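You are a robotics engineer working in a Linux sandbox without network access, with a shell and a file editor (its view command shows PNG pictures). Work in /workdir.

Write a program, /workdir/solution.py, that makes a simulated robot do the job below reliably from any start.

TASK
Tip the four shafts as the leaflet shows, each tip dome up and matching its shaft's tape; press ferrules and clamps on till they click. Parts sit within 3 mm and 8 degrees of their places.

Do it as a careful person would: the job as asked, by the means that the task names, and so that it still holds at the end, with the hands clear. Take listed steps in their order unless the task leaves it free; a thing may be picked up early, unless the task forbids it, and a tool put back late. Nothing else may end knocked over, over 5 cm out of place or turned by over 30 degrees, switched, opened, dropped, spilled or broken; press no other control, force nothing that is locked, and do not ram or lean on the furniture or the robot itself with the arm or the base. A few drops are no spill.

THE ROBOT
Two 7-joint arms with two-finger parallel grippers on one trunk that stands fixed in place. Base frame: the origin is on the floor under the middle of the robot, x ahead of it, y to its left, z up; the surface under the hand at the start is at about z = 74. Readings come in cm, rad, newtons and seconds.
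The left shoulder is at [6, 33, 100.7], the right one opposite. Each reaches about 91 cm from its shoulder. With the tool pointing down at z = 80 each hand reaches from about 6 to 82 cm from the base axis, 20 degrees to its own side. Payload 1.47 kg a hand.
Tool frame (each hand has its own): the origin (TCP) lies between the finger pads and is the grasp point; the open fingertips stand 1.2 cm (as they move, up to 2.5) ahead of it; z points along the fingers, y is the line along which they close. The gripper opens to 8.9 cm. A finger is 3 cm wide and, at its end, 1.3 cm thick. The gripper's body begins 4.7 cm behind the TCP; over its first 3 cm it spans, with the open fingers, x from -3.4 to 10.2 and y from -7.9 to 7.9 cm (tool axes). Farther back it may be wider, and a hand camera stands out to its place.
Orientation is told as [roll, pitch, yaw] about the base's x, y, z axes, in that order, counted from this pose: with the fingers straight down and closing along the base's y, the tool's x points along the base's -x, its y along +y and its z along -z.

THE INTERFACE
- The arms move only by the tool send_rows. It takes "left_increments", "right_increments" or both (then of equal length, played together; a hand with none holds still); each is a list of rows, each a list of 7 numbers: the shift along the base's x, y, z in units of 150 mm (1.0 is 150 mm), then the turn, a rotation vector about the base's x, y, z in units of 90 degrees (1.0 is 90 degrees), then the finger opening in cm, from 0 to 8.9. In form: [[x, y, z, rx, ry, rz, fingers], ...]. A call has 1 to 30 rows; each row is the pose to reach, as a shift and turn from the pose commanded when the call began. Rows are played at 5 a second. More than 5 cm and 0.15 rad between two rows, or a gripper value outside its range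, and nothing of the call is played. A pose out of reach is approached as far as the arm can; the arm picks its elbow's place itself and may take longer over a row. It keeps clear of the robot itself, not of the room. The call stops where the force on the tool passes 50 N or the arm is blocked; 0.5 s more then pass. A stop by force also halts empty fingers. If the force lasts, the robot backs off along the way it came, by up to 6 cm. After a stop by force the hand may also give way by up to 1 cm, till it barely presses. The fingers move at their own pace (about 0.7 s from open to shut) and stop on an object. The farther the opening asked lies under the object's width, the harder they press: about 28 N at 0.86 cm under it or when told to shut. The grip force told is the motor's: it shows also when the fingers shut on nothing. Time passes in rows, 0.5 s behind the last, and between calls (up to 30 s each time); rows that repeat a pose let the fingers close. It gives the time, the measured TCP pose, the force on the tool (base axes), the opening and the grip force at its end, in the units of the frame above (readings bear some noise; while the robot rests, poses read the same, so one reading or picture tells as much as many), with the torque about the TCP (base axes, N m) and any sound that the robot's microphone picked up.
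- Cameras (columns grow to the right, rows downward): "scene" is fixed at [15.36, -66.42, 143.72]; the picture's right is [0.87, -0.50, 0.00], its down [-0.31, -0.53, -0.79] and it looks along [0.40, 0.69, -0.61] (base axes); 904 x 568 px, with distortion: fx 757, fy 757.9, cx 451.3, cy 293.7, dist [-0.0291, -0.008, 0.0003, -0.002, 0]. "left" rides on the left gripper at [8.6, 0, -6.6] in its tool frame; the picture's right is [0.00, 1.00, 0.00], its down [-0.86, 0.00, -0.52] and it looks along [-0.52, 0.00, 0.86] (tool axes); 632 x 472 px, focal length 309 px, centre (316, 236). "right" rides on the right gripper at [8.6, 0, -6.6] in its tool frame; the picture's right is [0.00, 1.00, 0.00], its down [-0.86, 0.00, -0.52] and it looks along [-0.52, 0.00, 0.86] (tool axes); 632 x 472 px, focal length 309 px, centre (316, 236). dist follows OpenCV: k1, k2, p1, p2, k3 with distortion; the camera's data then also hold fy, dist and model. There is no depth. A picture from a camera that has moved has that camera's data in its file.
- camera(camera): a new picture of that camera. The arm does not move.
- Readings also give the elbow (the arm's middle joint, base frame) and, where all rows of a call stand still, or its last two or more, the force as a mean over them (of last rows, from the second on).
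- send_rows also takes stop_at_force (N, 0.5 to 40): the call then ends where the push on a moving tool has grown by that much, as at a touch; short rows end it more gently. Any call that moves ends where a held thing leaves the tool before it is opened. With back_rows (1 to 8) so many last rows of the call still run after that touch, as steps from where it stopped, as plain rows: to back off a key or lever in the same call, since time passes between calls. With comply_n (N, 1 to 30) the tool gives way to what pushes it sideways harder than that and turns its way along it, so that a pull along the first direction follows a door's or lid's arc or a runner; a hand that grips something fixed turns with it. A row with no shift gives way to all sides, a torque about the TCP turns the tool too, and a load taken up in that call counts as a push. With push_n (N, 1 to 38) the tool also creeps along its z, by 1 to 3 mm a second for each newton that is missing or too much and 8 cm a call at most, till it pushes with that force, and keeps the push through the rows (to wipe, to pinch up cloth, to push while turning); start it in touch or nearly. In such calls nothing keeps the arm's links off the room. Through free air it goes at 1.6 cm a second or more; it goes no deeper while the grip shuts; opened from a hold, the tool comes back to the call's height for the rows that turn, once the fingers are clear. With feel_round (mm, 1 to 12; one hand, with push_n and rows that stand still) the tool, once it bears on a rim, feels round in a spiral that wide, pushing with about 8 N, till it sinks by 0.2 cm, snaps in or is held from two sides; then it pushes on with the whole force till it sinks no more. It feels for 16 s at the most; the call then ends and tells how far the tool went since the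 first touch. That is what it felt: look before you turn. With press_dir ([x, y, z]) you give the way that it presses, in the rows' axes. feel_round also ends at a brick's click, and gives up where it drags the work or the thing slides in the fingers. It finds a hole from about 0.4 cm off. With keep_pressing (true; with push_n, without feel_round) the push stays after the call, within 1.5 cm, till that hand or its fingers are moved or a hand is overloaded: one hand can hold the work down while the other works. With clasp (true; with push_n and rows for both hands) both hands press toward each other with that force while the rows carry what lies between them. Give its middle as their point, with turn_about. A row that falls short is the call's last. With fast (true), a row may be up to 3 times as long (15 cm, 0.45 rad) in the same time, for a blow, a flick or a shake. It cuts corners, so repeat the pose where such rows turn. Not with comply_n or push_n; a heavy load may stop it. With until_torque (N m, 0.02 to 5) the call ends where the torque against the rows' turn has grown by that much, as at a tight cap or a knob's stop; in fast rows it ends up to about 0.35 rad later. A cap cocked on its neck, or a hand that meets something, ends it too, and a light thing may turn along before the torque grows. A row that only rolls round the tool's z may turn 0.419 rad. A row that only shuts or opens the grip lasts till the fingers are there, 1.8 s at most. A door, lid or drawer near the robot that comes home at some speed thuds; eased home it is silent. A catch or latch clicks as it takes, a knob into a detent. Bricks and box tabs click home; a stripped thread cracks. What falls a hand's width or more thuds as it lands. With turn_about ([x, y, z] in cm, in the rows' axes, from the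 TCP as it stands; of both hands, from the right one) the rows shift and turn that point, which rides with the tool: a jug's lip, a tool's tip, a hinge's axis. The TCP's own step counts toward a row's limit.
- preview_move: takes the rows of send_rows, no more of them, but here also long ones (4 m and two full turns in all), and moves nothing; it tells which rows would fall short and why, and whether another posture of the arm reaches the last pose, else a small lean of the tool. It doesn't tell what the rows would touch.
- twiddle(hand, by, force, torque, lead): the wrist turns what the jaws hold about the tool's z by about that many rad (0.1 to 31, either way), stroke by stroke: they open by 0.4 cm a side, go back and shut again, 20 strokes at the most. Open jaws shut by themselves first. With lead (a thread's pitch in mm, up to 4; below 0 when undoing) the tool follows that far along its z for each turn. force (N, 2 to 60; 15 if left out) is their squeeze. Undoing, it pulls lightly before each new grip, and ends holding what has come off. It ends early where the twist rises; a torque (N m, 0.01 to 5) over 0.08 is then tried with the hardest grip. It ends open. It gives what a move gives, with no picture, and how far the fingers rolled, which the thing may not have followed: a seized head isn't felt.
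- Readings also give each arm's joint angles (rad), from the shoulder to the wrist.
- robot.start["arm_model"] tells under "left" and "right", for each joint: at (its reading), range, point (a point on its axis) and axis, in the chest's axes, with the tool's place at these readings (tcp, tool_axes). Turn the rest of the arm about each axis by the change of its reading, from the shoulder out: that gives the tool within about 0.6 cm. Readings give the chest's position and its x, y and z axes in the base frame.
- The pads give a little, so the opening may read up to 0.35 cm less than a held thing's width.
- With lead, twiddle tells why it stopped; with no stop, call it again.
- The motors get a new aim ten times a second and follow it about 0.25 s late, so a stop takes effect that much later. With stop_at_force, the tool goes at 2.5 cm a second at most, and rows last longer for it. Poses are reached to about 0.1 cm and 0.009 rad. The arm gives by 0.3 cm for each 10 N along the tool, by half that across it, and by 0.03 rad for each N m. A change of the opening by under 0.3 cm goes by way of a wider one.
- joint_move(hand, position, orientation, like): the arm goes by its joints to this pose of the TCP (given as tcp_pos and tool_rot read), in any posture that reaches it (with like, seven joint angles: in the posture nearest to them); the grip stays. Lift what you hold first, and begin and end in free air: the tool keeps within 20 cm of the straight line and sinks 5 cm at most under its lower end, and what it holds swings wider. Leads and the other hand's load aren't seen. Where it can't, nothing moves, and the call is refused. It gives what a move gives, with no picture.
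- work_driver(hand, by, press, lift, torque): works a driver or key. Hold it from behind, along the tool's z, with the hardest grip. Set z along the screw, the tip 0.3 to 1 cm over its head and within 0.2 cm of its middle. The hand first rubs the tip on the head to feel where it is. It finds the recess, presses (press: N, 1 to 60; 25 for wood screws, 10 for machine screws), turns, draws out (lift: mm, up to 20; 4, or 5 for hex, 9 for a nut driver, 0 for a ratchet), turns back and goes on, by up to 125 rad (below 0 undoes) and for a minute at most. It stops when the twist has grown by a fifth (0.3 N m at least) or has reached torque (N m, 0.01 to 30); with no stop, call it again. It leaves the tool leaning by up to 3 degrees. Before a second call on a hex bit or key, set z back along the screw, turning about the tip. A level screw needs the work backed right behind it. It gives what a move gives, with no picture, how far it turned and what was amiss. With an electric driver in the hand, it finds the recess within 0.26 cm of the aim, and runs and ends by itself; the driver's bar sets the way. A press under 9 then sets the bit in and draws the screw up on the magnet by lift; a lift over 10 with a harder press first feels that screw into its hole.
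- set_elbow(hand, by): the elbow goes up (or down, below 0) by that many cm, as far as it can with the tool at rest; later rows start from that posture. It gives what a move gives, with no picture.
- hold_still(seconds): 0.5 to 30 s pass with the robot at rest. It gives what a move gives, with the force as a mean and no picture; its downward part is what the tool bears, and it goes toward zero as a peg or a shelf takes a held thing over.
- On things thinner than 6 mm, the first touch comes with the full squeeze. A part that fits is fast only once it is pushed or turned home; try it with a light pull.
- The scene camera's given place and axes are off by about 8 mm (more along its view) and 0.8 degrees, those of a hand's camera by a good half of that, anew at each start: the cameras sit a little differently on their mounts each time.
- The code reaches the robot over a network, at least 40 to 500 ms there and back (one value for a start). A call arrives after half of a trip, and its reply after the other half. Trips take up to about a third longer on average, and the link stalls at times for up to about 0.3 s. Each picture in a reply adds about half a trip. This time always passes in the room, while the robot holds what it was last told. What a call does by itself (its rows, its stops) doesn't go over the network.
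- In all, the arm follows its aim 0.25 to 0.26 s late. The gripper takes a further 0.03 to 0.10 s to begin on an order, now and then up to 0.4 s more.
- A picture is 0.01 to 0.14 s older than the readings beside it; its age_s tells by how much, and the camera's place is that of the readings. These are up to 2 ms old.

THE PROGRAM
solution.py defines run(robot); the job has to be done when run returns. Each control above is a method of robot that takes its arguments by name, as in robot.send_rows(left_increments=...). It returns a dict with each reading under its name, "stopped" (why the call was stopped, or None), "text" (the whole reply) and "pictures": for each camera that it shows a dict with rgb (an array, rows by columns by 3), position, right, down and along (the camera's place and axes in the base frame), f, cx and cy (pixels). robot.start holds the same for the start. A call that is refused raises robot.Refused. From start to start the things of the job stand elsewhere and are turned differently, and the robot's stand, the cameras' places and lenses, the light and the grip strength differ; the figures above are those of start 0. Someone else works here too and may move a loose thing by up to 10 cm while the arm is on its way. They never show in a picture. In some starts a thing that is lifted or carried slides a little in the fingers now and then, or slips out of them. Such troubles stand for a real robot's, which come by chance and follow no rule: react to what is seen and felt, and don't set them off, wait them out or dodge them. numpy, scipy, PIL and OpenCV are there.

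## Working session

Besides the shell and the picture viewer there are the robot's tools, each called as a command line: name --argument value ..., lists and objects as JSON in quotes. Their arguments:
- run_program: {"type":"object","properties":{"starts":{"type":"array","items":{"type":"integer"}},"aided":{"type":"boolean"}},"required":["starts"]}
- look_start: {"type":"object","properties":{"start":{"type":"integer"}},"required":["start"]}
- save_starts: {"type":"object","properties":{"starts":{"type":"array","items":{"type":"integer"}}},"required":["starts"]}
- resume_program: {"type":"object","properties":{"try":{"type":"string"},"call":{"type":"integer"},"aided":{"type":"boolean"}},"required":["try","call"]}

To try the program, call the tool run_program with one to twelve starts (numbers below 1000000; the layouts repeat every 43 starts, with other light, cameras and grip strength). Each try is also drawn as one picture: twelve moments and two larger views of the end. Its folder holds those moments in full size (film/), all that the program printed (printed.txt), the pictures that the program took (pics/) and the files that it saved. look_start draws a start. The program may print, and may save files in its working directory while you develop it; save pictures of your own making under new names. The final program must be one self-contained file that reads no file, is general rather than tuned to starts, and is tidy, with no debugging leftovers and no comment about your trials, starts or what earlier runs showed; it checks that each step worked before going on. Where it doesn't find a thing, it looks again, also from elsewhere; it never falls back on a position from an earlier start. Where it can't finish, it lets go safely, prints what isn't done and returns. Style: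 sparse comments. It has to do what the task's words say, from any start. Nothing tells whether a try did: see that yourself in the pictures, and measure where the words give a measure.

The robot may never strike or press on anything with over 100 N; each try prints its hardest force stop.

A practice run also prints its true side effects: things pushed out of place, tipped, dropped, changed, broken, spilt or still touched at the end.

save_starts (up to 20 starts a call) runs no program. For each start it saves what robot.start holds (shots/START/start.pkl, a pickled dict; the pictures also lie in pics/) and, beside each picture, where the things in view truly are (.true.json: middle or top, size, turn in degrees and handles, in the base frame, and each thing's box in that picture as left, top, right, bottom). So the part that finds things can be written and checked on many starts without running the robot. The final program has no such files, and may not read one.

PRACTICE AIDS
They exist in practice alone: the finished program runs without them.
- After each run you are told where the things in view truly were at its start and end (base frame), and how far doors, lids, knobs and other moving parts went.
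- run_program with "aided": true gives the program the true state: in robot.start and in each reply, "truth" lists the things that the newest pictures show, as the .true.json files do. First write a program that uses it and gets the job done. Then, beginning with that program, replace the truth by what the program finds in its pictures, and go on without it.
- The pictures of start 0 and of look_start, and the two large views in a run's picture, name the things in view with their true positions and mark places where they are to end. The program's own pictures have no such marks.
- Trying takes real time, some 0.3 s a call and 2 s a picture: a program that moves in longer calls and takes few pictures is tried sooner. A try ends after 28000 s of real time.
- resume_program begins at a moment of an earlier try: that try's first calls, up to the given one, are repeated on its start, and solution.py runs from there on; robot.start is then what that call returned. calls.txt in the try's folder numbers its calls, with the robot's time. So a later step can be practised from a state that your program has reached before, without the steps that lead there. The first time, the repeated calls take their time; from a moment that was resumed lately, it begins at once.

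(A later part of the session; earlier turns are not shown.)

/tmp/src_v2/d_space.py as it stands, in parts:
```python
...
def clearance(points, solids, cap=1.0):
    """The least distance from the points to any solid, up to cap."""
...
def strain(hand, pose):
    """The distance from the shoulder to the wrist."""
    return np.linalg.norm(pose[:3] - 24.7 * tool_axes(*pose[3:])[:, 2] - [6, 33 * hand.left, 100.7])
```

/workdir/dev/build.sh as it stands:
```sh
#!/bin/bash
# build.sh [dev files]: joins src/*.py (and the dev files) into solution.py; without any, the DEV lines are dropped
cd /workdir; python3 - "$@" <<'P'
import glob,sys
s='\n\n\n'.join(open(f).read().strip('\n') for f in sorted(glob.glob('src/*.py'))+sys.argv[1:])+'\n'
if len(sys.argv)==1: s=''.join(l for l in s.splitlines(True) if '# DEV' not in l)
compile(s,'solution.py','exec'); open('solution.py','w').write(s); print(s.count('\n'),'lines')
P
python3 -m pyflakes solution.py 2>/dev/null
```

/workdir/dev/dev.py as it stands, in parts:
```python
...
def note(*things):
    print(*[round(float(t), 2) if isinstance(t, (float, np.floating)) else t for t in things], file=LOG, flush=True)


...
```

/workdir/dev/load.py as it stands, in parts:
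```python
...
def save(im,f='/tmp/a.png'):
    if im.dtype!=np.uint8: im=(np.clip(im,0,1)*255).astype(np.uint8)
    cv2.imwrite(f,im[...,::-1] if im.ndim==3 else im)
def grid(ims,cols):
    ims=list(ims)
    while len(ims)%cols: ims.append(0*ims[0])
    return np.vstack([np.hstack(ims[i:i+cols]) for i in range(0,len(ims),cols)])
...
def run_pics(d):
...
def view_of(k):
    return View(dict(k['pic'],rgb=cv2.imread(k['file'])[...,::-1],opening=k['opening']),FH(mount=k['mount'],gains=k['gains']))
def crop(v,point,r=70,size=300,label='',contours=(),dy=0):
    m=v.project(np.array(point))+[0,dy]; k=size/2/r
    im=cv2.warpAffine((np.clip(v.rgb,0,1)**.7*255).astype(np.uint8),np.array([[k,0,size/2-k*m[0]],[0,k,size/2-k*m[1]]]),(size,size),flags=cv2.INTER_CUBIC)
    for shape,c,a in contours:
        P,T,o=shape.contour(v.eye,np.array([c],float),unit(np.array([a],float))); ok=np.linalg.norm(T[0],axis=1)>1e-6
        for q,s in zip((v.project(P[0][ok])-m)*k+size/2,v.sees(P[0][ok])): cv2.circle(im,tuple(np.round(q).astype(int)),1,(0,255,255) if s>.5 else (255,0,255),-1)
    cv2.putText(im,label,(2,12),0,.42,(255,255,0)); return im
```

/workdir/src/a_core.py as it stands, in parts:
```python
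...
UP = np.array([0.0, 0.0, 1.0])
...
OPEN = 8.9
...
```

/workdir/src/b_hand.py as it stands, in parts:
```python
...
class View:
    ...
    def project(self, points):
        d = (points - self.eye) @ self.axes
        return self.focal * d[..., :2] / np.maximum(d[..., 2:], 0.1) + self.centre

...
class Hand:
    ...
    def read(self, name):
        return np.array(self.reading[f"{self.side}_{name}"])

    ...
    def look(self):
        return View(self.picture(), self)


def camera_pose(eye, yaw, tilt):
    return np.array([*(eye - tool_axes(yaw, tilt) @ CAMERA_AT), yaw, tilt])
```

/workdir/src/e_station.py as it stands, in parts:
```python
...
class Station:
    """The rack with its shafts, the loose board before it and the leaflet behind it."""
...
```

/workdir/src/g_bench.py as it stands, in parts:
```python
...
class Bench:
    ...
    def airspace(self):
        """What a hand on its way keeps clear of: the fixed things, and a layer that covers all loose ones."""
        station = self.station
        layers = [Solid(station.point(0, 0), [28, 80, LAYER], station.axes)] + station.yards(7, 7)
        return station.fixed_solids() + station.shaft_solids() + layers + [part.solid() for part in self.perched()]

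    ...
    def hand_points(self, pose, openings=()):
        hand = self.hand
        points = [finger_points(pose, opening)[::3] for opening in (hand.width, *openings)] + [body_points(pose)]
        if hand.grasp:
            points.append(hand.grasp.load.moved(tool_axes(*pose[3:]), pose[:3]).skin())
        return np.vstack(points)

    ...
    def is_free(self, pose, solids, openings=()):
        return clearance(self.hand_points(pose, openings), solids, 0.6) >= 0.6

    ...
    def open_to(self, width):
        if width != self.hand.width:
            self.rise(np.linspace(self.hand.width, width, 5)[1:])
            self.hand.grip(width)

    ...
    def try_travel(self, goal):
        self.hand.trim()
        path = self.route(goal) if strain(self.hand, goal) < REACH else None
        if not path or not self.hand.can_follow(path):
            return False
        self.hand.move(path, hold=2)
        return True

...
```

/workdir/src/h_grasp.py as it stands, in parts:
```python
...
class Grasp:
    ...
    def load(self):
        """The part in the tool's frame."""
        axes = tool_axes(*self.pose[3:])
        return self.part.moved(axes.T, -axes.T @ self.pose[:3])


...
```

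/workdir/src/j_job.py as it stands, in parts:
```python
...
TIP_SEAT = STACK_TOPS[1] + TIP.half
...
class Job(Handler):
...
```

```bash
cd /workdir; grep -n "top votes black\|^inspect . black" -A0 runs/017_start17/log.txt; grep -n "top votes black" -B5 runs/017_start17/log.txt | cut -c1-160; cat /tmp/t4.py; ls /tmp/*.pkl
```

```text
166:  top votes black [ 0.02 -0.    1.  ] [0.04]
167:inspect 3 black [40.64  4.01 74.45] [ 0.02 -0.    1.  ] 1 0.61 True <black [40.7, 4.0, 74.4] 180>
161-  rows {'push_n': 12} 361.4 [64.2  20.5  82.95] [-6.9  1.1 11.7] []
162-===== 1 0 365.6
163-    [pic 51] [ 41.13   2.97  83.52 -60.    10.  ] [-0.07, 0.6, 1.044, 1.977, -0.782, 1.07, -0.719]
164-    [pic 52] [  39.5     3.92   83.52 -180.     10.  ] [0.079, 0.473, 0.777, 1.972, -0.244, 0.955, 0.967]
165-    [pic 53] [41.53  4.46 83.52 30.   10.  ] [-0.367, 0.773, 1.318, 2.117, -1.089, 0.927, -2.117]
166:  top votes black [ 0.02 -0.    1.  ] [0.04]
exec(open('/workdir/dev/load.py').read())
import copy
W=float(sys.argv[1]); OUT=float(sys.argv[2])
def match(self, contour, kind=None, slip=0.0):
    points, steps, outward = contour
    pixels = self.project(points)
    along = (self.project(points + 0.01 * steps) - pixels) * 100
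    length = np.sqrt((along ** 2).sum(-1))
    across = along[..., ::-1] * [1, -1] / (length[..., None] + 1e-9)
    pixels = pixels + slip
    weight = length * self.sees(points, slip)
    slope = sample(self.slope[0], pixels) * across[..., :1] + sample(self.slope[1], pixels) * across[..., 1:]
    slope = np.sqrt((slope ** 2).sum(-1))
    value = np.sqrt(slope / (slope + 0.25))
    if kind:
        near, far = ([sample(self.likeness(kind), pixels + side * gap * across) for side in (-1, 1)] for gap in (1.3, 3.5))
        value += OUT * outward * (near[0] - near[1] + far[0] - far[1])
        if kind in TIP_COLOURS:
            value -= W * (outward == 0) * (1 - np.minimum(*near))
    return (value * weight).sum(-1), weight.sum(-1)
View.match=match
def fat(v,st):
    v=copy.copy(v); v.rgb=v.rgb.astype(np.float32); v.clear=v.clear.astype(np.float32); v.likenesses={}
    sm=blur(v.rgb,.8); v.slope=[cv2.Sobel(sm,-1,*o)/8 for o in ((1,0),(0,1))]; v.depth=np.full(v.clear.shape,999,np.float32); v.hide_behind(st.blinds()); return v
T=pickle.load(open('/tmp/T.pkl','rb')); R=[]
for t in T:
    if t['kind'] not in TIP_COLOURS: continue
    vs=[fat(v,t['st']) for v in t['views']]
    p=refine_part(vs,t['st'],fit_part(vs,t['st'],t['kind'],t['centre']+.1*rng.standard_normal(3)))
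    e=min(p.lean,180-p.lean)-min(t['tilt'],180-t['tilt']); R.append((abs(e),p.score,np.linalg.norm(p.centre-t['centre'])))
    if abs(e)>5 or 3<t['tilt']<170: print(t['name'],t['tilt'],round(e),round(p.score,2),p.centre-t['centre'])
print(np.percentile(R,[0,10,50,90,100],axis=0).T)
/tmp/A.pkl
/tmp/I.pkl
/tmp/R1.pkl
/tmp/R11.pkl
/tmp/R13.pkl
/tmp/R14.pkl
/tmp/R15.pkl
/tmp/R17.pkl
/tmp/R19.pkl
/tmp/R2.pkl
/tmp/R23.pkl
/tmp/R27.pkl
/tmp/R28.pkl
/tmp/R3.pkl
/tmp/R7.pkl
/tmp/R8.pkl
/tmp/S.pkl
/tmp/T.pkl
/tmp/ba.pkl
/tmp/m1.pkl
/tmp/m11.pkl
/tmp/m13.pkl
/tmp/m14.pkl
/tmp/m15.pkl
/tmp/m17.pkl
/tmp/m19.pkl
/tmp/m2.pkl
/tmp/m23.pkl
/tmp/m27.pkl
/tmp/m28.pkl
/tmp/m3.pkl
/tmp/m7.pkl
/tmp/m8.pkl
/tmp/mm1.pkl
/tmp/mm11.pkl
/tmp/mm13.pkl
/tmp/mm14.pkl
/tmp/mm15.pkl
/tmp/mm17.pkl
/tmp/mm19.pkl
/tmp/mm2.pkl
/tmp/mm23.pkl
/tmp/mm27.pkl
/tmp/mm28.pkl
/tmp/mm3.pkl
/tmp/mm7.pkl
/tmp/mm8.pkl
/tmp/mount1.pkl
/tmp/mount11.pkl
/tmp/mount14.pkl
/tmp/mount2.pkl
/tmp/mount23.pkl
/tmp/mount27.pkl
/tmp/mount28.pkl
/tmp/mount3.pkl
/tmp/mount7.pkl
/tmp/mount8.pkl
/tmp/r0.pkl
/tmp/r1.pkl
```

```bash
cd /workdir; grep -h -A1 "top votes \(black\|brown\|green\|blue\)" runs/01[4-7]_*/log.txt | grep -v "^--" | paste - - | awk '{print}' | sed 's/top votes//; s/inspect//' | cut -c1-190 | sort | awk '{print}' | cut -c1-175 | head -80
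cat > /tmp/d1.py <<'E'
exec(open('/workdir/dev/load.py').read())
K=run_pics('/workdir/runs/017_start17')
ims=[]
for i in (51,52,53,54,55):
    v=view_of(K[i]); m=v.project(np.array([40.7,4.0,74.45])); r=26;size=300;k=size/2/r
    im=cv2.warpAffine(np.clip(v.rgb*3,0,1),np.array([[k,0,size/2-k*m[0]],[0,k,size/2-k*m[1]]]),(size,size),flags=cv2.INTER_CUBIC); ims.append(im)
for d in ('017_start13','017_start14','017_start28'):
    K=run_pics('/workdir/runs/'+d); L=open('/workdir/runs/'+d+'/log.txt').read().split('\n')
    j=[n for n,l in enumerate(L) if l.startswith('inspect 3 black')][-1]
    p=[int(l.split()[1][:-1]) for l in L[:j] if l.startswith('    [pic')][-3:]
    import re
    c=np.array([float(x) for x in re.findall(r'-?\d+\.?\d*',L[j].split(']')[0][16:])])
    for i in p+[p[-1]+1,p[-1]+2]:
        v=view_of(K[i]); m=v.project(c)
        ims.append(cv2.warpAffine(np.clip(v.rgb*3,0,1),np.array([[k,0,size/2-k*m[0]],[0,k,size/2-k*m[1]]]),(size,size),flags=cv2.INTER_CUBIC))
save(grid(ims,5))
E
python3 /tmp/d1.py
```

```text
   black [ 0.    0.01 -1.  ] [-3.24]	 3 black [54.08  7.07 75.32] [-0.   -0.01  1.  ] 0 0.7 True <black [54.0, 7.1, 75.4] 0>
   black [ 0.01  0.01 -1.  ] [-6.71]	 3 black [48.36 15.84 74.29] [-0.01 -0.01  1.  ] 1 0.53 True <black [48.4, 15.7, 74.4] 0>
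   black [ 0.01 -0.    1.  ] [4.5]	 3 black [43.43 -0.14 75.38] [ 0.01 -0.    1.  ] 0 0.63 True <black [43.3, -0.2, 75.4] 0>
   black [ 0.02  0.01 -1.  ] [-2.98]	 3 black [41.01  4.35 75.33] [-0.02 -0.01  1.  ] 2 0.54 True <black [41.1, 4.4, 75.4] 0>
   black [ 0.02  0.01 -1.  ] [-3.66]	 3 black [43.58 -0.09 75.43] [-0.02 -0.01  1.  ] 1 0.63 True <black [43.4, -0.2, 75.4] 0>
   black [ 0.02 -0.    1.  ] [0.04]	 3 black [40.64  4.01 74.45] [ 0.02 -0.    1.  ] 1 0.61 True <black [40.7, 4.0, 74.4] 180>
   black [-0.   -0.01 -1.  ] [-4.31]	 3 black [33.34 -5.57 75.34] [0.   0.01 1.  ] 0 0.64 True <black [33.4, -5.5, 75.4] 0>
   black [-0.   -0.02  1.  ] [5.13]	 3 black [33.6   5.47 75.32] [-0.   -0.02  1.  ] 1 0.75 True <black [33.5, 5.5, 75.4] 0>
   black [-0.01  0.   -1.  ] [-5.68]	 3 black [46.02 12.02 74.36] [ 0.01 -0.    1.  ] 0 0.45 True <black [45.9, 12.0, 74.4] 0>
   black [-0.01  0.01  1.  ] [3.19]	 3 black [43.82 -0.   75.39] [-0.01  0.01  1.  ] 1 0.63 True <black [43.7, 0.0, 75.4] 0>
   black [-0.01 -0.01  1.  ] [2.41]	 3 black [43.48 -0.05 75.42] [-0.01 -0.01  1.  ] 1 0.63 True <black [43.4, -0.2, 75.4] 0>
   black [-0.01 -0.01 -1.  ] [-5.79]	 3 black [35.42 14.38 74.32] [0.01 0.01 1.  ] 1 0.5 True <black [35.3, 14.3, 74.4] 0>
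   black [-0.03 -0.02  1.  ] [4.87]	 3 black [48.4  15.78 74.27] [-0.03 -0.02  1.  ] 2 0.52 True <black [48.4, 15.7, 74.4] 0>
   black [-0.57 -0.02 -0.82] [-3.01]	 3 black [27.46  5.43 75.67] [0.57 0.02 0.82] 35 0.67 True <black [27.4, 5.4, 75.7] 36>
   black [-0.65 -0.   -0.76] [-5.36]	 3 black [27.28 -1.18 75.8 ] [0.65 0.   0.76] 40 0.54 True <black [27.3, -1.1, 75.8] 41>
   black [0.01 0.   1.  ] [5.14]	 3 black [34.2   7.81 74.32] [0.01 0.   1.  ] 0 0.52 True <black [34.2, 7.8, 74.4] 0>
   blue [ 0.   -0.04 -1.  ] [-8.03]	 3 blue [ 32.31 -11.66  74.4 ] [-0.    0.04  1.  ] 2 0.57 True <blue [32.3, -11.6, 74.4] 0>
   blue [ 0.01 -0.01  1.  ] [2.44]	 3 blue [41.52  4.17 75.28] [ 0.01 -0.01  1.  ] 1 0.61 True <blue [41.6, 4.1, 75.4] 0>
   blue [ 0.02  0.   -1.  ] [-1.2]	 3 blue [55.05  3.23 75.33] [-0.02 -0.    1.  ] 1 0.71 True <blue [54.9, 3.3, 75.4] 0>
   blue [ 0.04  0.   -1.  ] [-8.47]	 3 blue [50.27  5.58 74.45] [-0.04 -0.    1.  ] 2 0.56 True <blue [50.2, 5.6, 74.4] 0>
   blue [ 0.11  0.82 -0.57] [-22.76]	 3 blue [38.24  8.37 77.85] [-0.11 -0.82  0.57] 55 0.34 True <blue [40.8, 8.7, 74.4] 0>
   blue [-0.   -0.01 -1.  ] [-2.77]	 3 blue [32.8   9.37 74.35] [0.   0.01 1.  ] 0 0.65 True <blue [32.8, 9.4, 74.4] 0>
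   blue [-0.01 -0.01  1.  ] [1.91]	 3 blue [40.75  8.75 74.29] [-0.01 -0.01  1.  ] 1 0.58 True <blue [40.8, 8.7, 74.4] 0>
   blue [-0.01 -0.02  1.  ] [1.95]	 3 blue [31.27  1.39 75.28] [-0.01 -0.02  1.  ] 1 0.74 True <blue [31.1, 1.4, 75.4] 0>
   blue [-0.02  0.   -1.  ] [-1.9]	 3 blue [33.34 -5.56 75.3 ] [ 0.02 -0.    1.  ] 1 0.67 True <blue [33.3, -5.5, 75.4] 0>
   blue [-0.02 -0.01  1.  ] [1.76]	 3 blue [44.77  7.36 75.35] [-0.02 -0.01  1.  ] 1 0.69 True <blue [44.9, 7.2, 75.4] 0>
   blue [-0.12 -0.8   0.58] [22.3]	 4 blue [38.25  8.31 77.83] [-0.12 -0.8   0.58] 54 0.29 True <blue [40.8, 8.7, 74.4] 0>
   blue [-1.    0.08  0.  ] []	 3 blue [ 28.03 -13.88  74.6 ] [ 1.   -0.08 -0.  ] 90 0.59 False <blue [28.0, -13.9, 74.7] 90>
   blue [0.03 0.01 1.  ] [8.97]	 3 blue [50.26  5.63 74.45] [0.03 0.01 1.  ] 2 0.54 True <blue [50.2, 5.6, 74.4] 0>
   brown [ 0.   -0.01  1.  ] [6.28]	 3 brown [26.54  0.28 74.35] [ 0.   -0.01  1.  ] 1 0.49 True <brown [26.7, 0.3, 74.4] 0>
   brown [ 0.   -0.07 -1.  ] [0.15]	 3 brown [41.08  7.39 74.5 ] [ 0.   -0.07 -1.  ] 176 0.53 True <brown [41.1, 7.5, 74.4] 180>
   brown [ 0.01  0.   -1.  ] [-3.44]	 3 brown [46.72 15.79 74.36] [-0.01 -0.    1.  ] 0 0.49 True <brown [46.6, 15.7, 74.4] 0>
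   brown [ 0.01  0.01 -1.  ] [-4.14]	 3 brown [44.14 21.9  74.45] [-0.01 -0.01  1.  ] 1 0.57 True <brown [44.0, 22.0, 74.4] 0>
   brown [ 0.01 -0.03  1.  ] [3.1]	 3 brown [ 36.89 -14.39  74.29] [ 0.01 -0.03  1.  ] 2 0.45 True <brown [36.9, -14.5, 74.4] 0>
   brown [ 0.03  0.06 -1.  ] [-1.17]	 3 brown [54.31  3.44 82.11] [-0.03 -0.06  1.  ] 4 0.51 True <brown [54.3, 3.5, 82.1] 0>
   brown [ 0.07 -0.01 -1.  ] [-0.68]	 3 brown [44.35  3.45 82.19] [-0.07  0.01  1.  ] 4 0.55 True <brown [44.3, 3.5, 82.1] 0>
   brown [ 1.    0.01 -0.01] []	 3 brown [32.53  9.44 74.64] [-1.   -0.01  0.01] 90 0.52 False <brown [32.4, 9.4, 74.7] 90>
   brown [-0. -0.  1.] [2.57]	 3 brown [ 32.28 -12.74  74.32] [-0. -0.  1.] 0 0.53 True <brown [32.2, -12.7, 74.4] 0>
   brown [-0.01 -0.01  1.  ] [2.99]	 3 brown [31.66  9.36 74.35] [-0.01 -0.01  1.  ] 1 0.54 True <brown [31.7, 9.4, 74.4] 0>
   brown [-0.02  0.03  1.  ] [-1.14]	 3 brown [41.09  7.4  74.43] [ 0.02 -0.03 -1.  ] 178 0.54 True <brown [41.1, 7.5, 74.4] 180>
   brown [-0.02 -0.    1.  ] [3.5]	 3 brown [52.46  0.27 75.31] [-0.02 -0.    1.  ] 1 0.75 True <brown [52.6, 0.1, 75.4] 0>
   brown [-0.02 -0.   -1.  ] [-0.86]	 3 brown [21.59 12.99 74.39] [0.02 0.   1.  ] 1 0.47 True <brown [21.6, 13.1, 74.4] 0>
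   brown [-0.05  0.02  1.  ] [1.96]	 3 brown [44.31  3.39 82.02] [-0.05  0.02  1.  ] 3 0.55 True <brown [44.3, 3.5, 82.1] 0>
   brown [-0.05 -0.02  1.  ] [3.12]	 3 brown [44.29  3.39 82.08] [-0.05 -0.02  1.  ] 3 0.56 True <brown [44.3, 3.5, 82.1] 0>
   brown [-0.07 -0.    1.  ] [2.3]	 3 brown [44.27  3.39 82.12] [-0.07 -0.    1.  ] 4 0.55 True <brown [44.3, 3.5, 82.1] 0>
   green [ 0.01 -0.   -1.  ] [1.62]	 3 green [42.36  4.36 75.47] [ 0.01 -0.   -1.  ] 179 0.59 True <green [42.2, 4.3, 75.4] 180>
   green [ 0.02  0.02 -1.  ] [-1.63]	 3 green [54.18 -3.18 82.05] [-0.02 -0.02  1.  ] 2 0.56 True <green [54.2, -3.3, 82.1] 0>
   green [ 0.56 -0.   -0.83] [-14.39]	 3 green [35.58 14.46 74.7 ] [-0.56  0.    0.83] 34 0.51 True <green [35.3, 14.4, 74.7] 90>
   green [-0.01  0.01  1.  ] [1.97]	 3 green [54.79 17.84 76.1 ] [-0.01  0.01  1.  ] 1 0.71 True <green [54.7, 18.0, 76.1] 0>
   green [-0.01 -0.02  1.  ] [2.71]	 3 green [43.19 -0.02 75.38] [-0.01 -0.02  1.  ] 1 0.62 True <green [43.1, 0.0, 75.4] 0>
   green [-0.01 -0.02 -1.  ] [-6.71]	 3 green [ 43.69 -16.6   74.39] [0.01 0.02 1.  ] 1 0.52 True <green [43.7, -16.6, 74.4] 0>
   green [-0.02  0.01 -1.  ] [-2.16]	 3 green [ 27.73 -18.9   74.37] [ 0.02 -0.01  1.  ] 1 0.66 True <green [27.7, -18.8, 74.4] 0>
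   green [-0.02  0.02  1.  ] [3.06]	 3 green [32.39  2.93 74.32] [-0.02  0.02  1.  ] 1 0.52 True <green [32.4, 2.8, 74.4] 0>
   green [-0.03  0.03 -1.  ] [-0.1]	 3 green [20.84 -6.4  74.34] [ 0.03 -0.03  1.  ] 2 0.67 True <green [20.8, -6.3, 74.4] 0>
   green [-0.46  0.23  0.86] [26.22]	 3 green [36.44 14.54 74.62] [-0.46  0.23  0.86] 31 0.48 True <green [36.2, 14.4, 74.7] 90>
   green [-0.47  0.03 -0.88] [-11.66]	 3 green [35.66 14.37 74.73] [ 0.47 -0.03  0.88] 28 0.52 True <green [35.6, 14.3, 74.7] 90>
   green [-0.99  0.11  0.02] []	 3 green [24.67  8.73 75.6 ] [-0.99  0.11  0.02] 89 0.53 False <green [24.6, 8.8, 75.7] 90>
   green [-1.    0.01  0.  ] []	 3 green [36.27 14.53 74.76] [-1.    0.01  0.  ] 90 0.47 False <green [36.1, 14.4, 74.7] 90>
   green [0.   0.01 1.  ] [1.28]	 3 green [52.14  3.73 75.35] [0.   0.01 1.  ] 0 0.71 True <green [52.2, 3.7, 75.4] 0>
   green [0.01 0.01 1.  ] [0.73]	 3 green [25.73 14.19 74.39] [0.01 0.01 1.  ] 1 0.53 True <green [25.7, 14.3, 74.4] 0>
   green [0.9  0.45 0.01] []	 3 green [44.06  0.03 75.73] [0.9  0.45 0.01] 89 0.59 False <green [44.0, 0.0, 75.7] 90>
```

View /tmp/a.png

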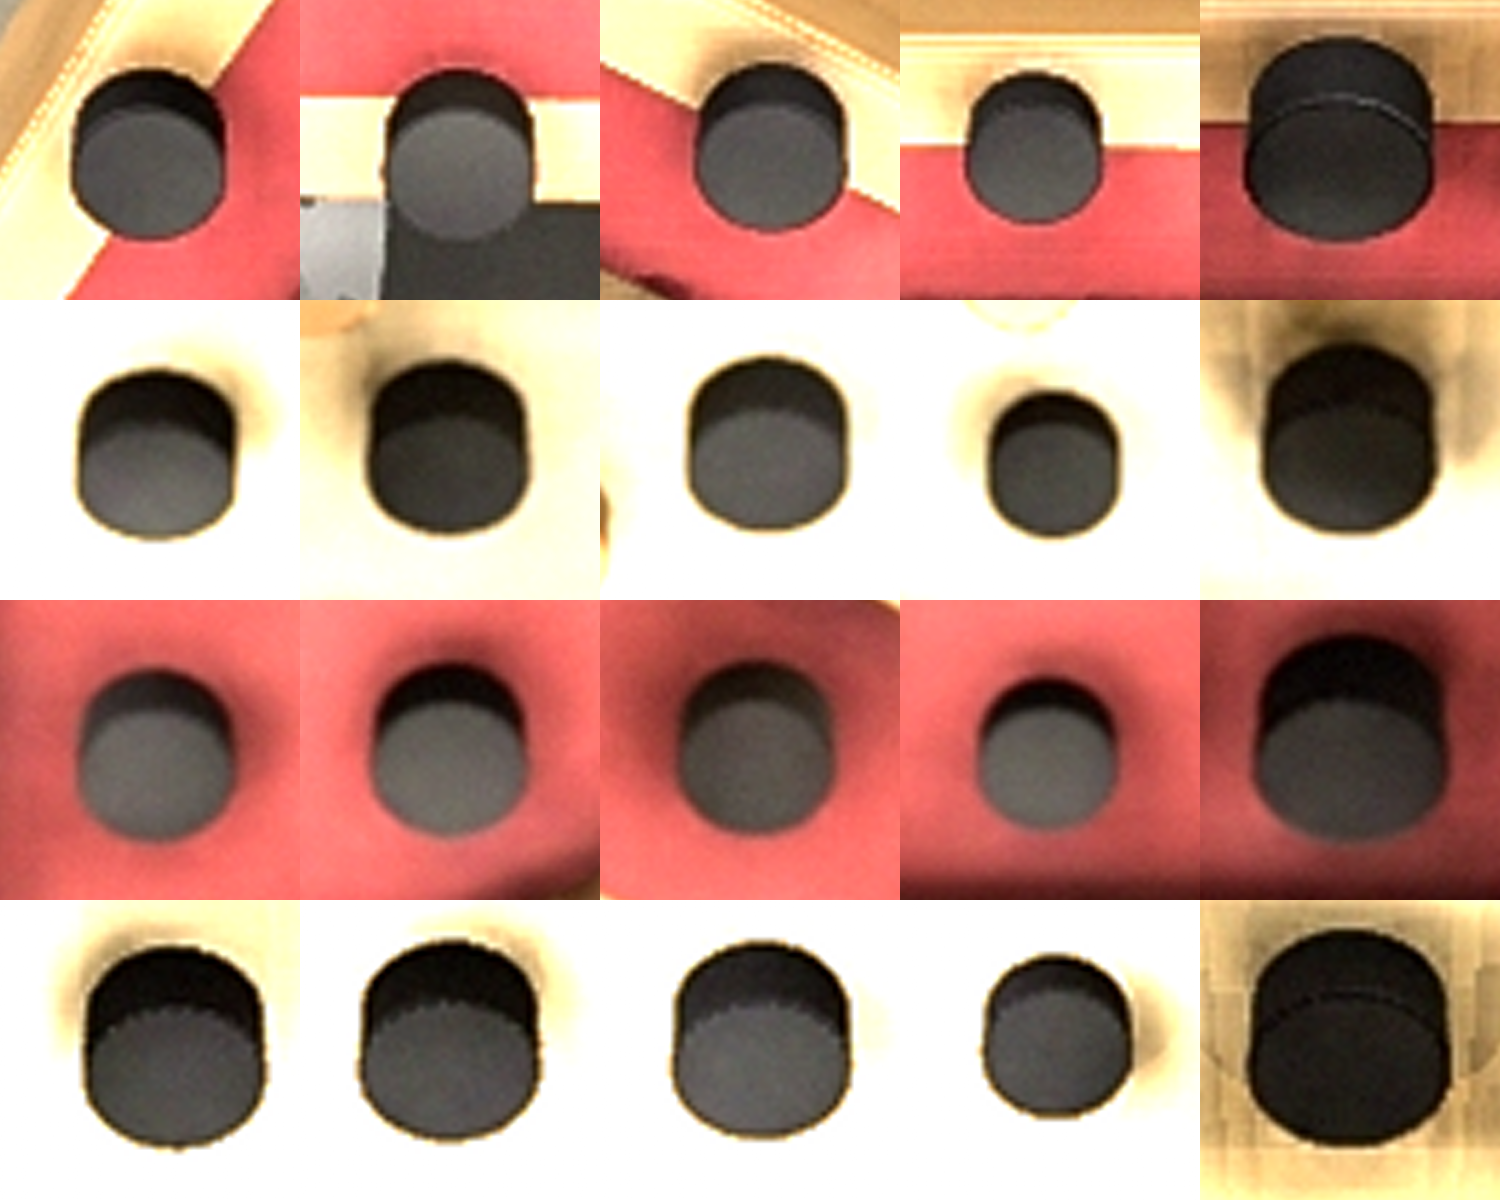

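```bash
cd /workdir; grep -n "^===== \|^ready\|^stock" runs/017_start17/log.txt | cut -c1-220; head -5 runs/017_start17/calls.txt; ls dev; ls runs
```

```text
15:ready left [-0.3  -0.39  0.03  0.27  0.31  0.05] [1.17 1.16 1.14] 8 [64.4   9.84 74.  ] 0.48 [50.24 10.02 74.   -0.67]
16:stock ['black', 'green', 'brown', 'blue'] 11.4 [50.24 10.02 74.   -0.67] 4 missing [] 
38:===== 0 0 54.6
51:ready right [ 0.21 -0.18 -0.04 -0.15 -0.02 -0.39] [0.9  0.89 0.88] 8 [64.4   9.84 74.  ] 0.48 [50.02 10.11 74.   -0.57]
52:stock ['black', 'green', 'brown', 'blue'] 11.4 [50.02 10.11 74.   -0.57] 0 missing [] 
77:===== 0 0 124.0
96:===== 0 1 192.9
122:===== 0 2 269.5
142:===== 0 3 315.7
162:===== 1 0 365.6
188:===== 1 1 442.6
214:===== 1 2 517.5
241:===== 1 3 598.8
267:===== 2 0 670.1
307:===== 2 1 747.4
343:===== 2 2 817.3
379:===== 2 3 875.7
1 1.4 s send_rows
2 4.1 s send_rows
3 5.3 s send_rows
4 8.1 s send_rows
5 11.1 s send_rows
ba.py
build.sh
cases.py
collect.py
crops.py
dev.py
exp1.py
exp2.py
exp3.py
geo.py
kin.py
lib0.py
load.py
meas.py
mont.py
ortho.py
report.py
show.sh
sub.py
003_start0
004_start14
004_start23
004_start27
004_start4
005_start4
006_start4
007_start4
008_start4
009_start17
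009_start27
010_start1
010_start11
010_start13
010_start14
010_start15
010_start19
010_start2
010_start23
010_start28
010_start3
010_start7
010_start8
011_start29
012_start29
013_start29
013_start3
014_start3
015_start27
015_start3
015_start4
015_start8
016_start13
017_start13
017_start14
017_start17
017_start28
```

```bash
cd /workdir; awk '$2>664 && $2<673' runs/017_start17/calls.txt; sed -n 255,275p runs/017_start17/log.txt | cut -c1-200; cat dev/exp3.py | head -40
```

```text
416 664.8 s send_rows
417 666.5 s send_rows
418 667.5 s send_rows
419 668.7 s send_rows
420 670.1 s send_rows
421 670.2 s camera
  load blue [ 0.01 -0.    0.06  0.23] 0.52
  shafts [ 0.14 -0.01  0.02] 0.45
aim [-0.08  0.23 -1.42] [64.33 20.56 84.39] <blue [64.3, 20.2, 83.7] 2> [64.61 20.1  83.52]
    [pic 81] [64.33 20.56 85.09  0.07  0.  ] [-0.695, 1.251, 1.499, 1.555, -1.25, 1.508, -2.295]
  load blue [ 0.03 -0.01  0.04  0.29] 0.5
  shafts [ 0.12  0.03 -0.15] 0.44
aim [ 0.03 -0.07 -0.7 ] [64.36 20.49 84.39] <blue [64.2, 20.6, 82.9] 2> [64.48 20.45 82.64]
  rows {'stop_at_force': 3} 645.1 [64.31 20.43 84.39] [0.  0.4 1.2] [' row 8 : asked']
    [pic 82] [64.32 20.52 85.89  0.07  0.  ] [-0.696, 1.239, 1.506, 1.553, -1.237, 1.513, -2.3]
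  shafts [ 0.17  0.03 -0.17] 0.43
  tip on shaft [ 0.03 -0.01  0.  ] 0.6 <blue [64.3, 20.5, 82.1] 0>
  colour blue 1.0
===== 2 0 670.1
    [pic 83] [ 57.31  -5.79  83.96 -60.    20.  ] [-1.791, -0.794, 2.199, 1.7, 0.335, 0.956, -1.724]
untwist [-1.79 -0.79  2.2   1.7   0.34  0.96 -1.72]
  preview [  55.95   -5.43   83.96 -150.     20.  ] right hand would fall short: row 3 (row 3: the arm is stretched; short by 0.9 cm and 0.07 rad; another posture of the arm reaches the last pose)
  preview [  55.85   -5.19   83.96 -165.     20.  ] right hand would fall short: row 3 (row 3: the arm is stretched; short by 0.9 cm and 0.07 rad; another posture of the arm reaches the last pose)
  preview [  55.81   -4.93   83.96 -180.     20.  ] right hand would fall short: row 3 (row 3: the arm is stretched; short by 0.4 cm and 0.035 rad; another posture of the arm reaches the last pose)
    [pic 84] [  55.85   -4.67   83.96 -195.     20.  ] [-0.251, 1.019, 1.082, 1.381, -0.586, 1.433, 1.079]
    [pic 85] [57.68 -4.43 83.96 30.   20.  ] [-0.644, 1.126, 1.417, 1.957, -1.466, 1.021, -2.327]
  top votes clamp [ 0.01  0.   -1.  ] [-4.71]
def run(robot):
    job = Job(robot)
    for hand in job.hands:
        job.park(hand)
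    for hand in job.hands[:1]:
      for flipped in (True, False):
        L = hand.left
        def q(): return np.array(hand.reading[hand.side + "_joint angles"])
        hand.move([[38, 14 * L, 108, 0, 0]])
        like = [-0.6, 0.7, 1.3, 1.9, -0.7, 1.3, -2.2] if flipped else [0.8, -0.3, -0.1, 2, 0, 1.4, -2.4]
        t = hand.reading["t"]
        hand.reading = robot.joint_move(hand=hand.side, position=[42, 8 * L, 108], orientation=[0, 0, 0], like=like)
        hand.sync()
        print("flip", flipped, hand.reading["t"] - t, q(), hand.pose, hand.read("elbow"), brief(hand.reading["text"]))
        r = np.random.default_rng(1)
        bad = 0
        for k in range(60):
            while True:
                pose = np.array([r.uniform(25, 58), L * r.uniform(-22, 24), r.uniform(90, 93), L * r.uniform(-30, 285), r.choice([0, 0, 20, 10, -20, -45])])
                if strain(hand, pose) < REACH: break
            text = robot.preview_move(**hand.rows(between(hand.pose, [pose], 60, 60)))["text"]
            if "short" in text:
                bad += 1
                print("  short", pose, round(strain(hand, pose)), text[text.find("("):][:150])
            else:
                s = hand.follow([pose], hold=0)
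                if k % 4 == 0 or s: print(pose, q(), hand.read("elbow"), s)
        print("bad", bad)
      job.park(hand)
```

```bash
cd /workdir; cat > dev/exp4.py <<'E'
def run(robot):
    job = Job(robot)
    hand = job.hand = job.hands[0]
    hand.mount = np.array([0.21, -0.18, -0.04, -0.15 / 57, -0.02 / 57, -0.39 / 57]); hand.gains = np.array([0.9, 0.89, 0.88]); hand.ready = True
    hand.width = 2.8
    st = job.station = Station(np.array([64.4, 9.9, 74.0]), 0)
    st.tapes = ['black', 'green', 'brown', 'blue']; st.stacks = [2] * 4; st.leaflet = 11.4
    job.open_to(OPEN)
    for shaft, combos in ((3, ((30, 15, 15), (40, 10, 13), (50, 8, 12), (55, 10, 10), (60, 10, 9))), (0, ((30, 15, 15), (40, 10, 13), (50, 8, 12), (55, 10, 10), (60, 10, 9))), (1, ((50, 8, 12), (55, 10, 10))), (2, ((50, 8, 12), (55, 10, 10)))):
        for tilt, rise, d in combos:
            r = np.radians(rise)
            pose = camera_pose(st.shafts[shaft] + TIP_SEAT * UP + d * np.array([-np.cos(r), 0, np.sin(r)]), 0, tilt)
            free = job.is_free(pose, job.airspace())
            note("try", shaft, tilt, rise, d, pose, free, round(strain(hand, pose)), clearance(job.hand_points(pose), job.airspace(), 3))
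            if free and job.try_travel(pose):
                hand.look()
    job.rise()
E
dev/build.sh dev/dev.py dev/exp4.py
```

```text
1876 lines
```

resume_program --try "017_start17" --call 420 --aided true

```text
start 17: the program ran to its end; ended at 713 s after 34 calls; force stops 0; side effects: none; picture: runs/018_start17/film.png
truly, at the start (base frame, cm): blue cue tip middle [54.8, 3.4, 75.4], turned 30.0 degrees; brown cue tip middle [44.0, 22.0, 74.4], turned -118.0 degrees; green cue tip middle [54.7, 18.0, 76.1], turned 118.0 degrees; black cue tip middle [40.7, 4.0, 74.4], turned 12.0 degrees; white ferrule middle [48.3, 8.9, 75.9], turned -12.0 degrees; orange tip clamp middle [54.1, 25.2, 76.3], turned -172.0 degrees; white ferrule middle [60.5, -3.1, 74.9], turned -19.0 degrees; orange tip clamp middle [48.6, -2.8, 76.3], turned -43.0 degrees; white ferrule middle [43.8, -3.9, 74.9], turned 177.0 degrees; orange tip clamp middle [56.9, -5.0, 76.3], turned -12.0 degrees; white ferrule middle [43.5, 7.7, 75.9], turned 129.0 degrees; orange tip clamp middle [59.2, 10.3, 76.3], turned 157.0 degrees; purple diamond inlay middle [47.8, -16.1, 75.3], turned 96.0 degrees; black bar inlay middle [47.8, -10.9, 75.3], turned -6.0 degrees; black dot inlay middle [47.8, -21.3, 75.3], turned 86.0 degrees; red arrow inlay middle [52.3, -13.5, 75.3], turned -86.0 degrees
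truly, at the end (base frame, cm):
```

```bash
cd /workdir; cut -c1-170 runs/018_start17/log.txt; cat > /tmp/d2.py <<'E'
exec(open('/workdir/dev/load.py').read())
import re
d='/workdir/runs/018_start17'
K=run_pics(d); ims=[]
print([f for f in sorted(glob.glob(d+'/pics/*.png'))])
sh=[]
for l in open(d+'/log.txt'):
    if l.startswith('try'): s=int(l.split()[1]); lab=' '.join(l.split()[1:5])
    if '[pic' in l: sh.append((s,lab))
for k,(s,lab) in zip(K,sh):
    v=view_of(k); ims.append(crop(v,[64.3,10+(-10.5,-3.5,3.5,10.5)[s],82.0],36,300,lab))
save(grid(ims,5))
save(view_of(K[2]).rgb,'/tmp/b.png')
E
python3 /tmp/d2.py
```

```text
try 3 30 15 15 [60.66 20.4  84.56  0.   30.  ] True 68 2.24
  preview [60.66 20.4  84.56  0.   30.  ] right hand would fall short: row 3, 4 (row 3: the arm would meet the other arm; short by 8.1 cm and 0.122 rad; no clear posture 
try 3 40 10 13 [62.43 20.4  84.82  0.   40.  ] True 67 1.53
  preview [62.43 20.4  84.82  0.   40.  ] right hand would fall short: row 3, 4 (row 3: the arm would meet the other arm; short by 9.1 cm and 0.14 rad; another posture of
try 3 50 8 12 [63.1  20.4  86.11  0.   50.  ] True 66 0.96
  preview [63.1  20.4  86.11  0.   50.  ] right hand would fall short: row 3, 4 (row 3: the arm would meet the other arm; short by 9.4 cm and 0.175 rad; another posture o
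try 3 55 10 10 [64.89 20.4  87.09  0.   55.  ] True 66 1.06
  preview [64.89 20.4  87.09  0.   55.  ] right hand would fall short: row 3, 4 (row 3: the arm would meet the other arm; short by 10.3 cm and 0.192 rad; another posture 
try 3 60 10 9 [65.55 20.4  87.8   0.   60.  ] True 66 0.94
  preview [65.55 20.4  87.8   0.   60.  ] right hand would fall short: row 3, 4 (row 3: the arm would meet the other arm; short by 10.5 cm and 0.209 rad; no clear posture
try 0 30 15 15 [60.66 -0.6  84.56  0.   30.  ] True 54 2.22
    [pic 0] [60.66 -0.6  84.56  0.   30.  ] [-0.223, 0.742, 0.974, 1.843, -1.393, 0.817, -1.644]
try 0 40 10 13 [62.43 -0.6  84.82  0.   40.  ] True 52 1.53
    [pic 1] [62.43 -0.6  84.82  0.   40.  ] [-0.178, 0.724, 0.906, 1.866, -1.646, 0.777, -1.431]
try 0 50 8 12 [63.1  -0.6  86.11  0.   50.  ] True 50 0.96
    [pic 2] [63.1  -0.6  86.11  0.   50.  ] [-0.136, 0.672, 0.857, 1.911, -1.873, 0.794, -1.204]
try 0 55 10 10 [64.89 -0.6  87.09  0.   55.  ] True 50 1.06
    [pic 3] [64.89 -0.6  87.09  0.   55.  ] [-0.106, 0.677, 0.824, 1.885, -1.979, 0.815, -1.136]
try 0 60 10 9 [65.55 -0.6  87.8   0.   60.  ] True 50 0.94
    [pic 4] [65.55 -0.6  87.8   0.   60.  ] [-0.08, 0.674, 0.801, 1.894, -2.091, 0.862, -1.037]
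try 1 50 8 12 [63.1   6.4  86.11  0.   50.  ] True 55 0.96
    [pic 5] [63.1   6.4  86.11  0.   50.  ] [0.042, 0.791, 0.853, 1.742, -1.824, 0.92, -1.253]
try 1 55 10 10 [64.89  6.4  87.09  0.   55.  ] True 55 1.06
    [pic 6] [64.89  6.4  87.09  0.   55.  ] [0.073, 0.799, 0.815, 1.707, -1.916, 0.929, -1.197]
try 2 50 8 12 [63.1  13.4  86.11  0.   50.  ] True 60 0.96
    [pic 7] [63.1  13.4  86.11  0.   50.  ] [0.201, 0.923, 0.836, 1.511, -1.794, 0.997, -1.311]
try 2 55 10 10 [64.89 13.4  87.09  0.   55.  ] True 60 1.06
    [pic 8] [64.89 13.4  87.09  0.   55.  ] [0.206, 0.935, 0.826, 1.506, -1.894, 0.991, -1.267]
['/workdir/runs/018_start17/pics/471_right.png', '/workdir/runs/018_start17/pics/474_right.png', '/workdir/runs/018_start17/pics/477_right.png', '/workdir/runs/018_start17/pics/480_right.png', '/workdir/runs/018_start17/pics/483_right.png', '/workdir/runs/018_start17/pics/486_right.png', '/workdir/runs/018_start17/pics/489_right.png', '/workdir/runs/018_start17/pics/492_right.png', '/workdir/runs/018_start17/pics/495_right.png']
```

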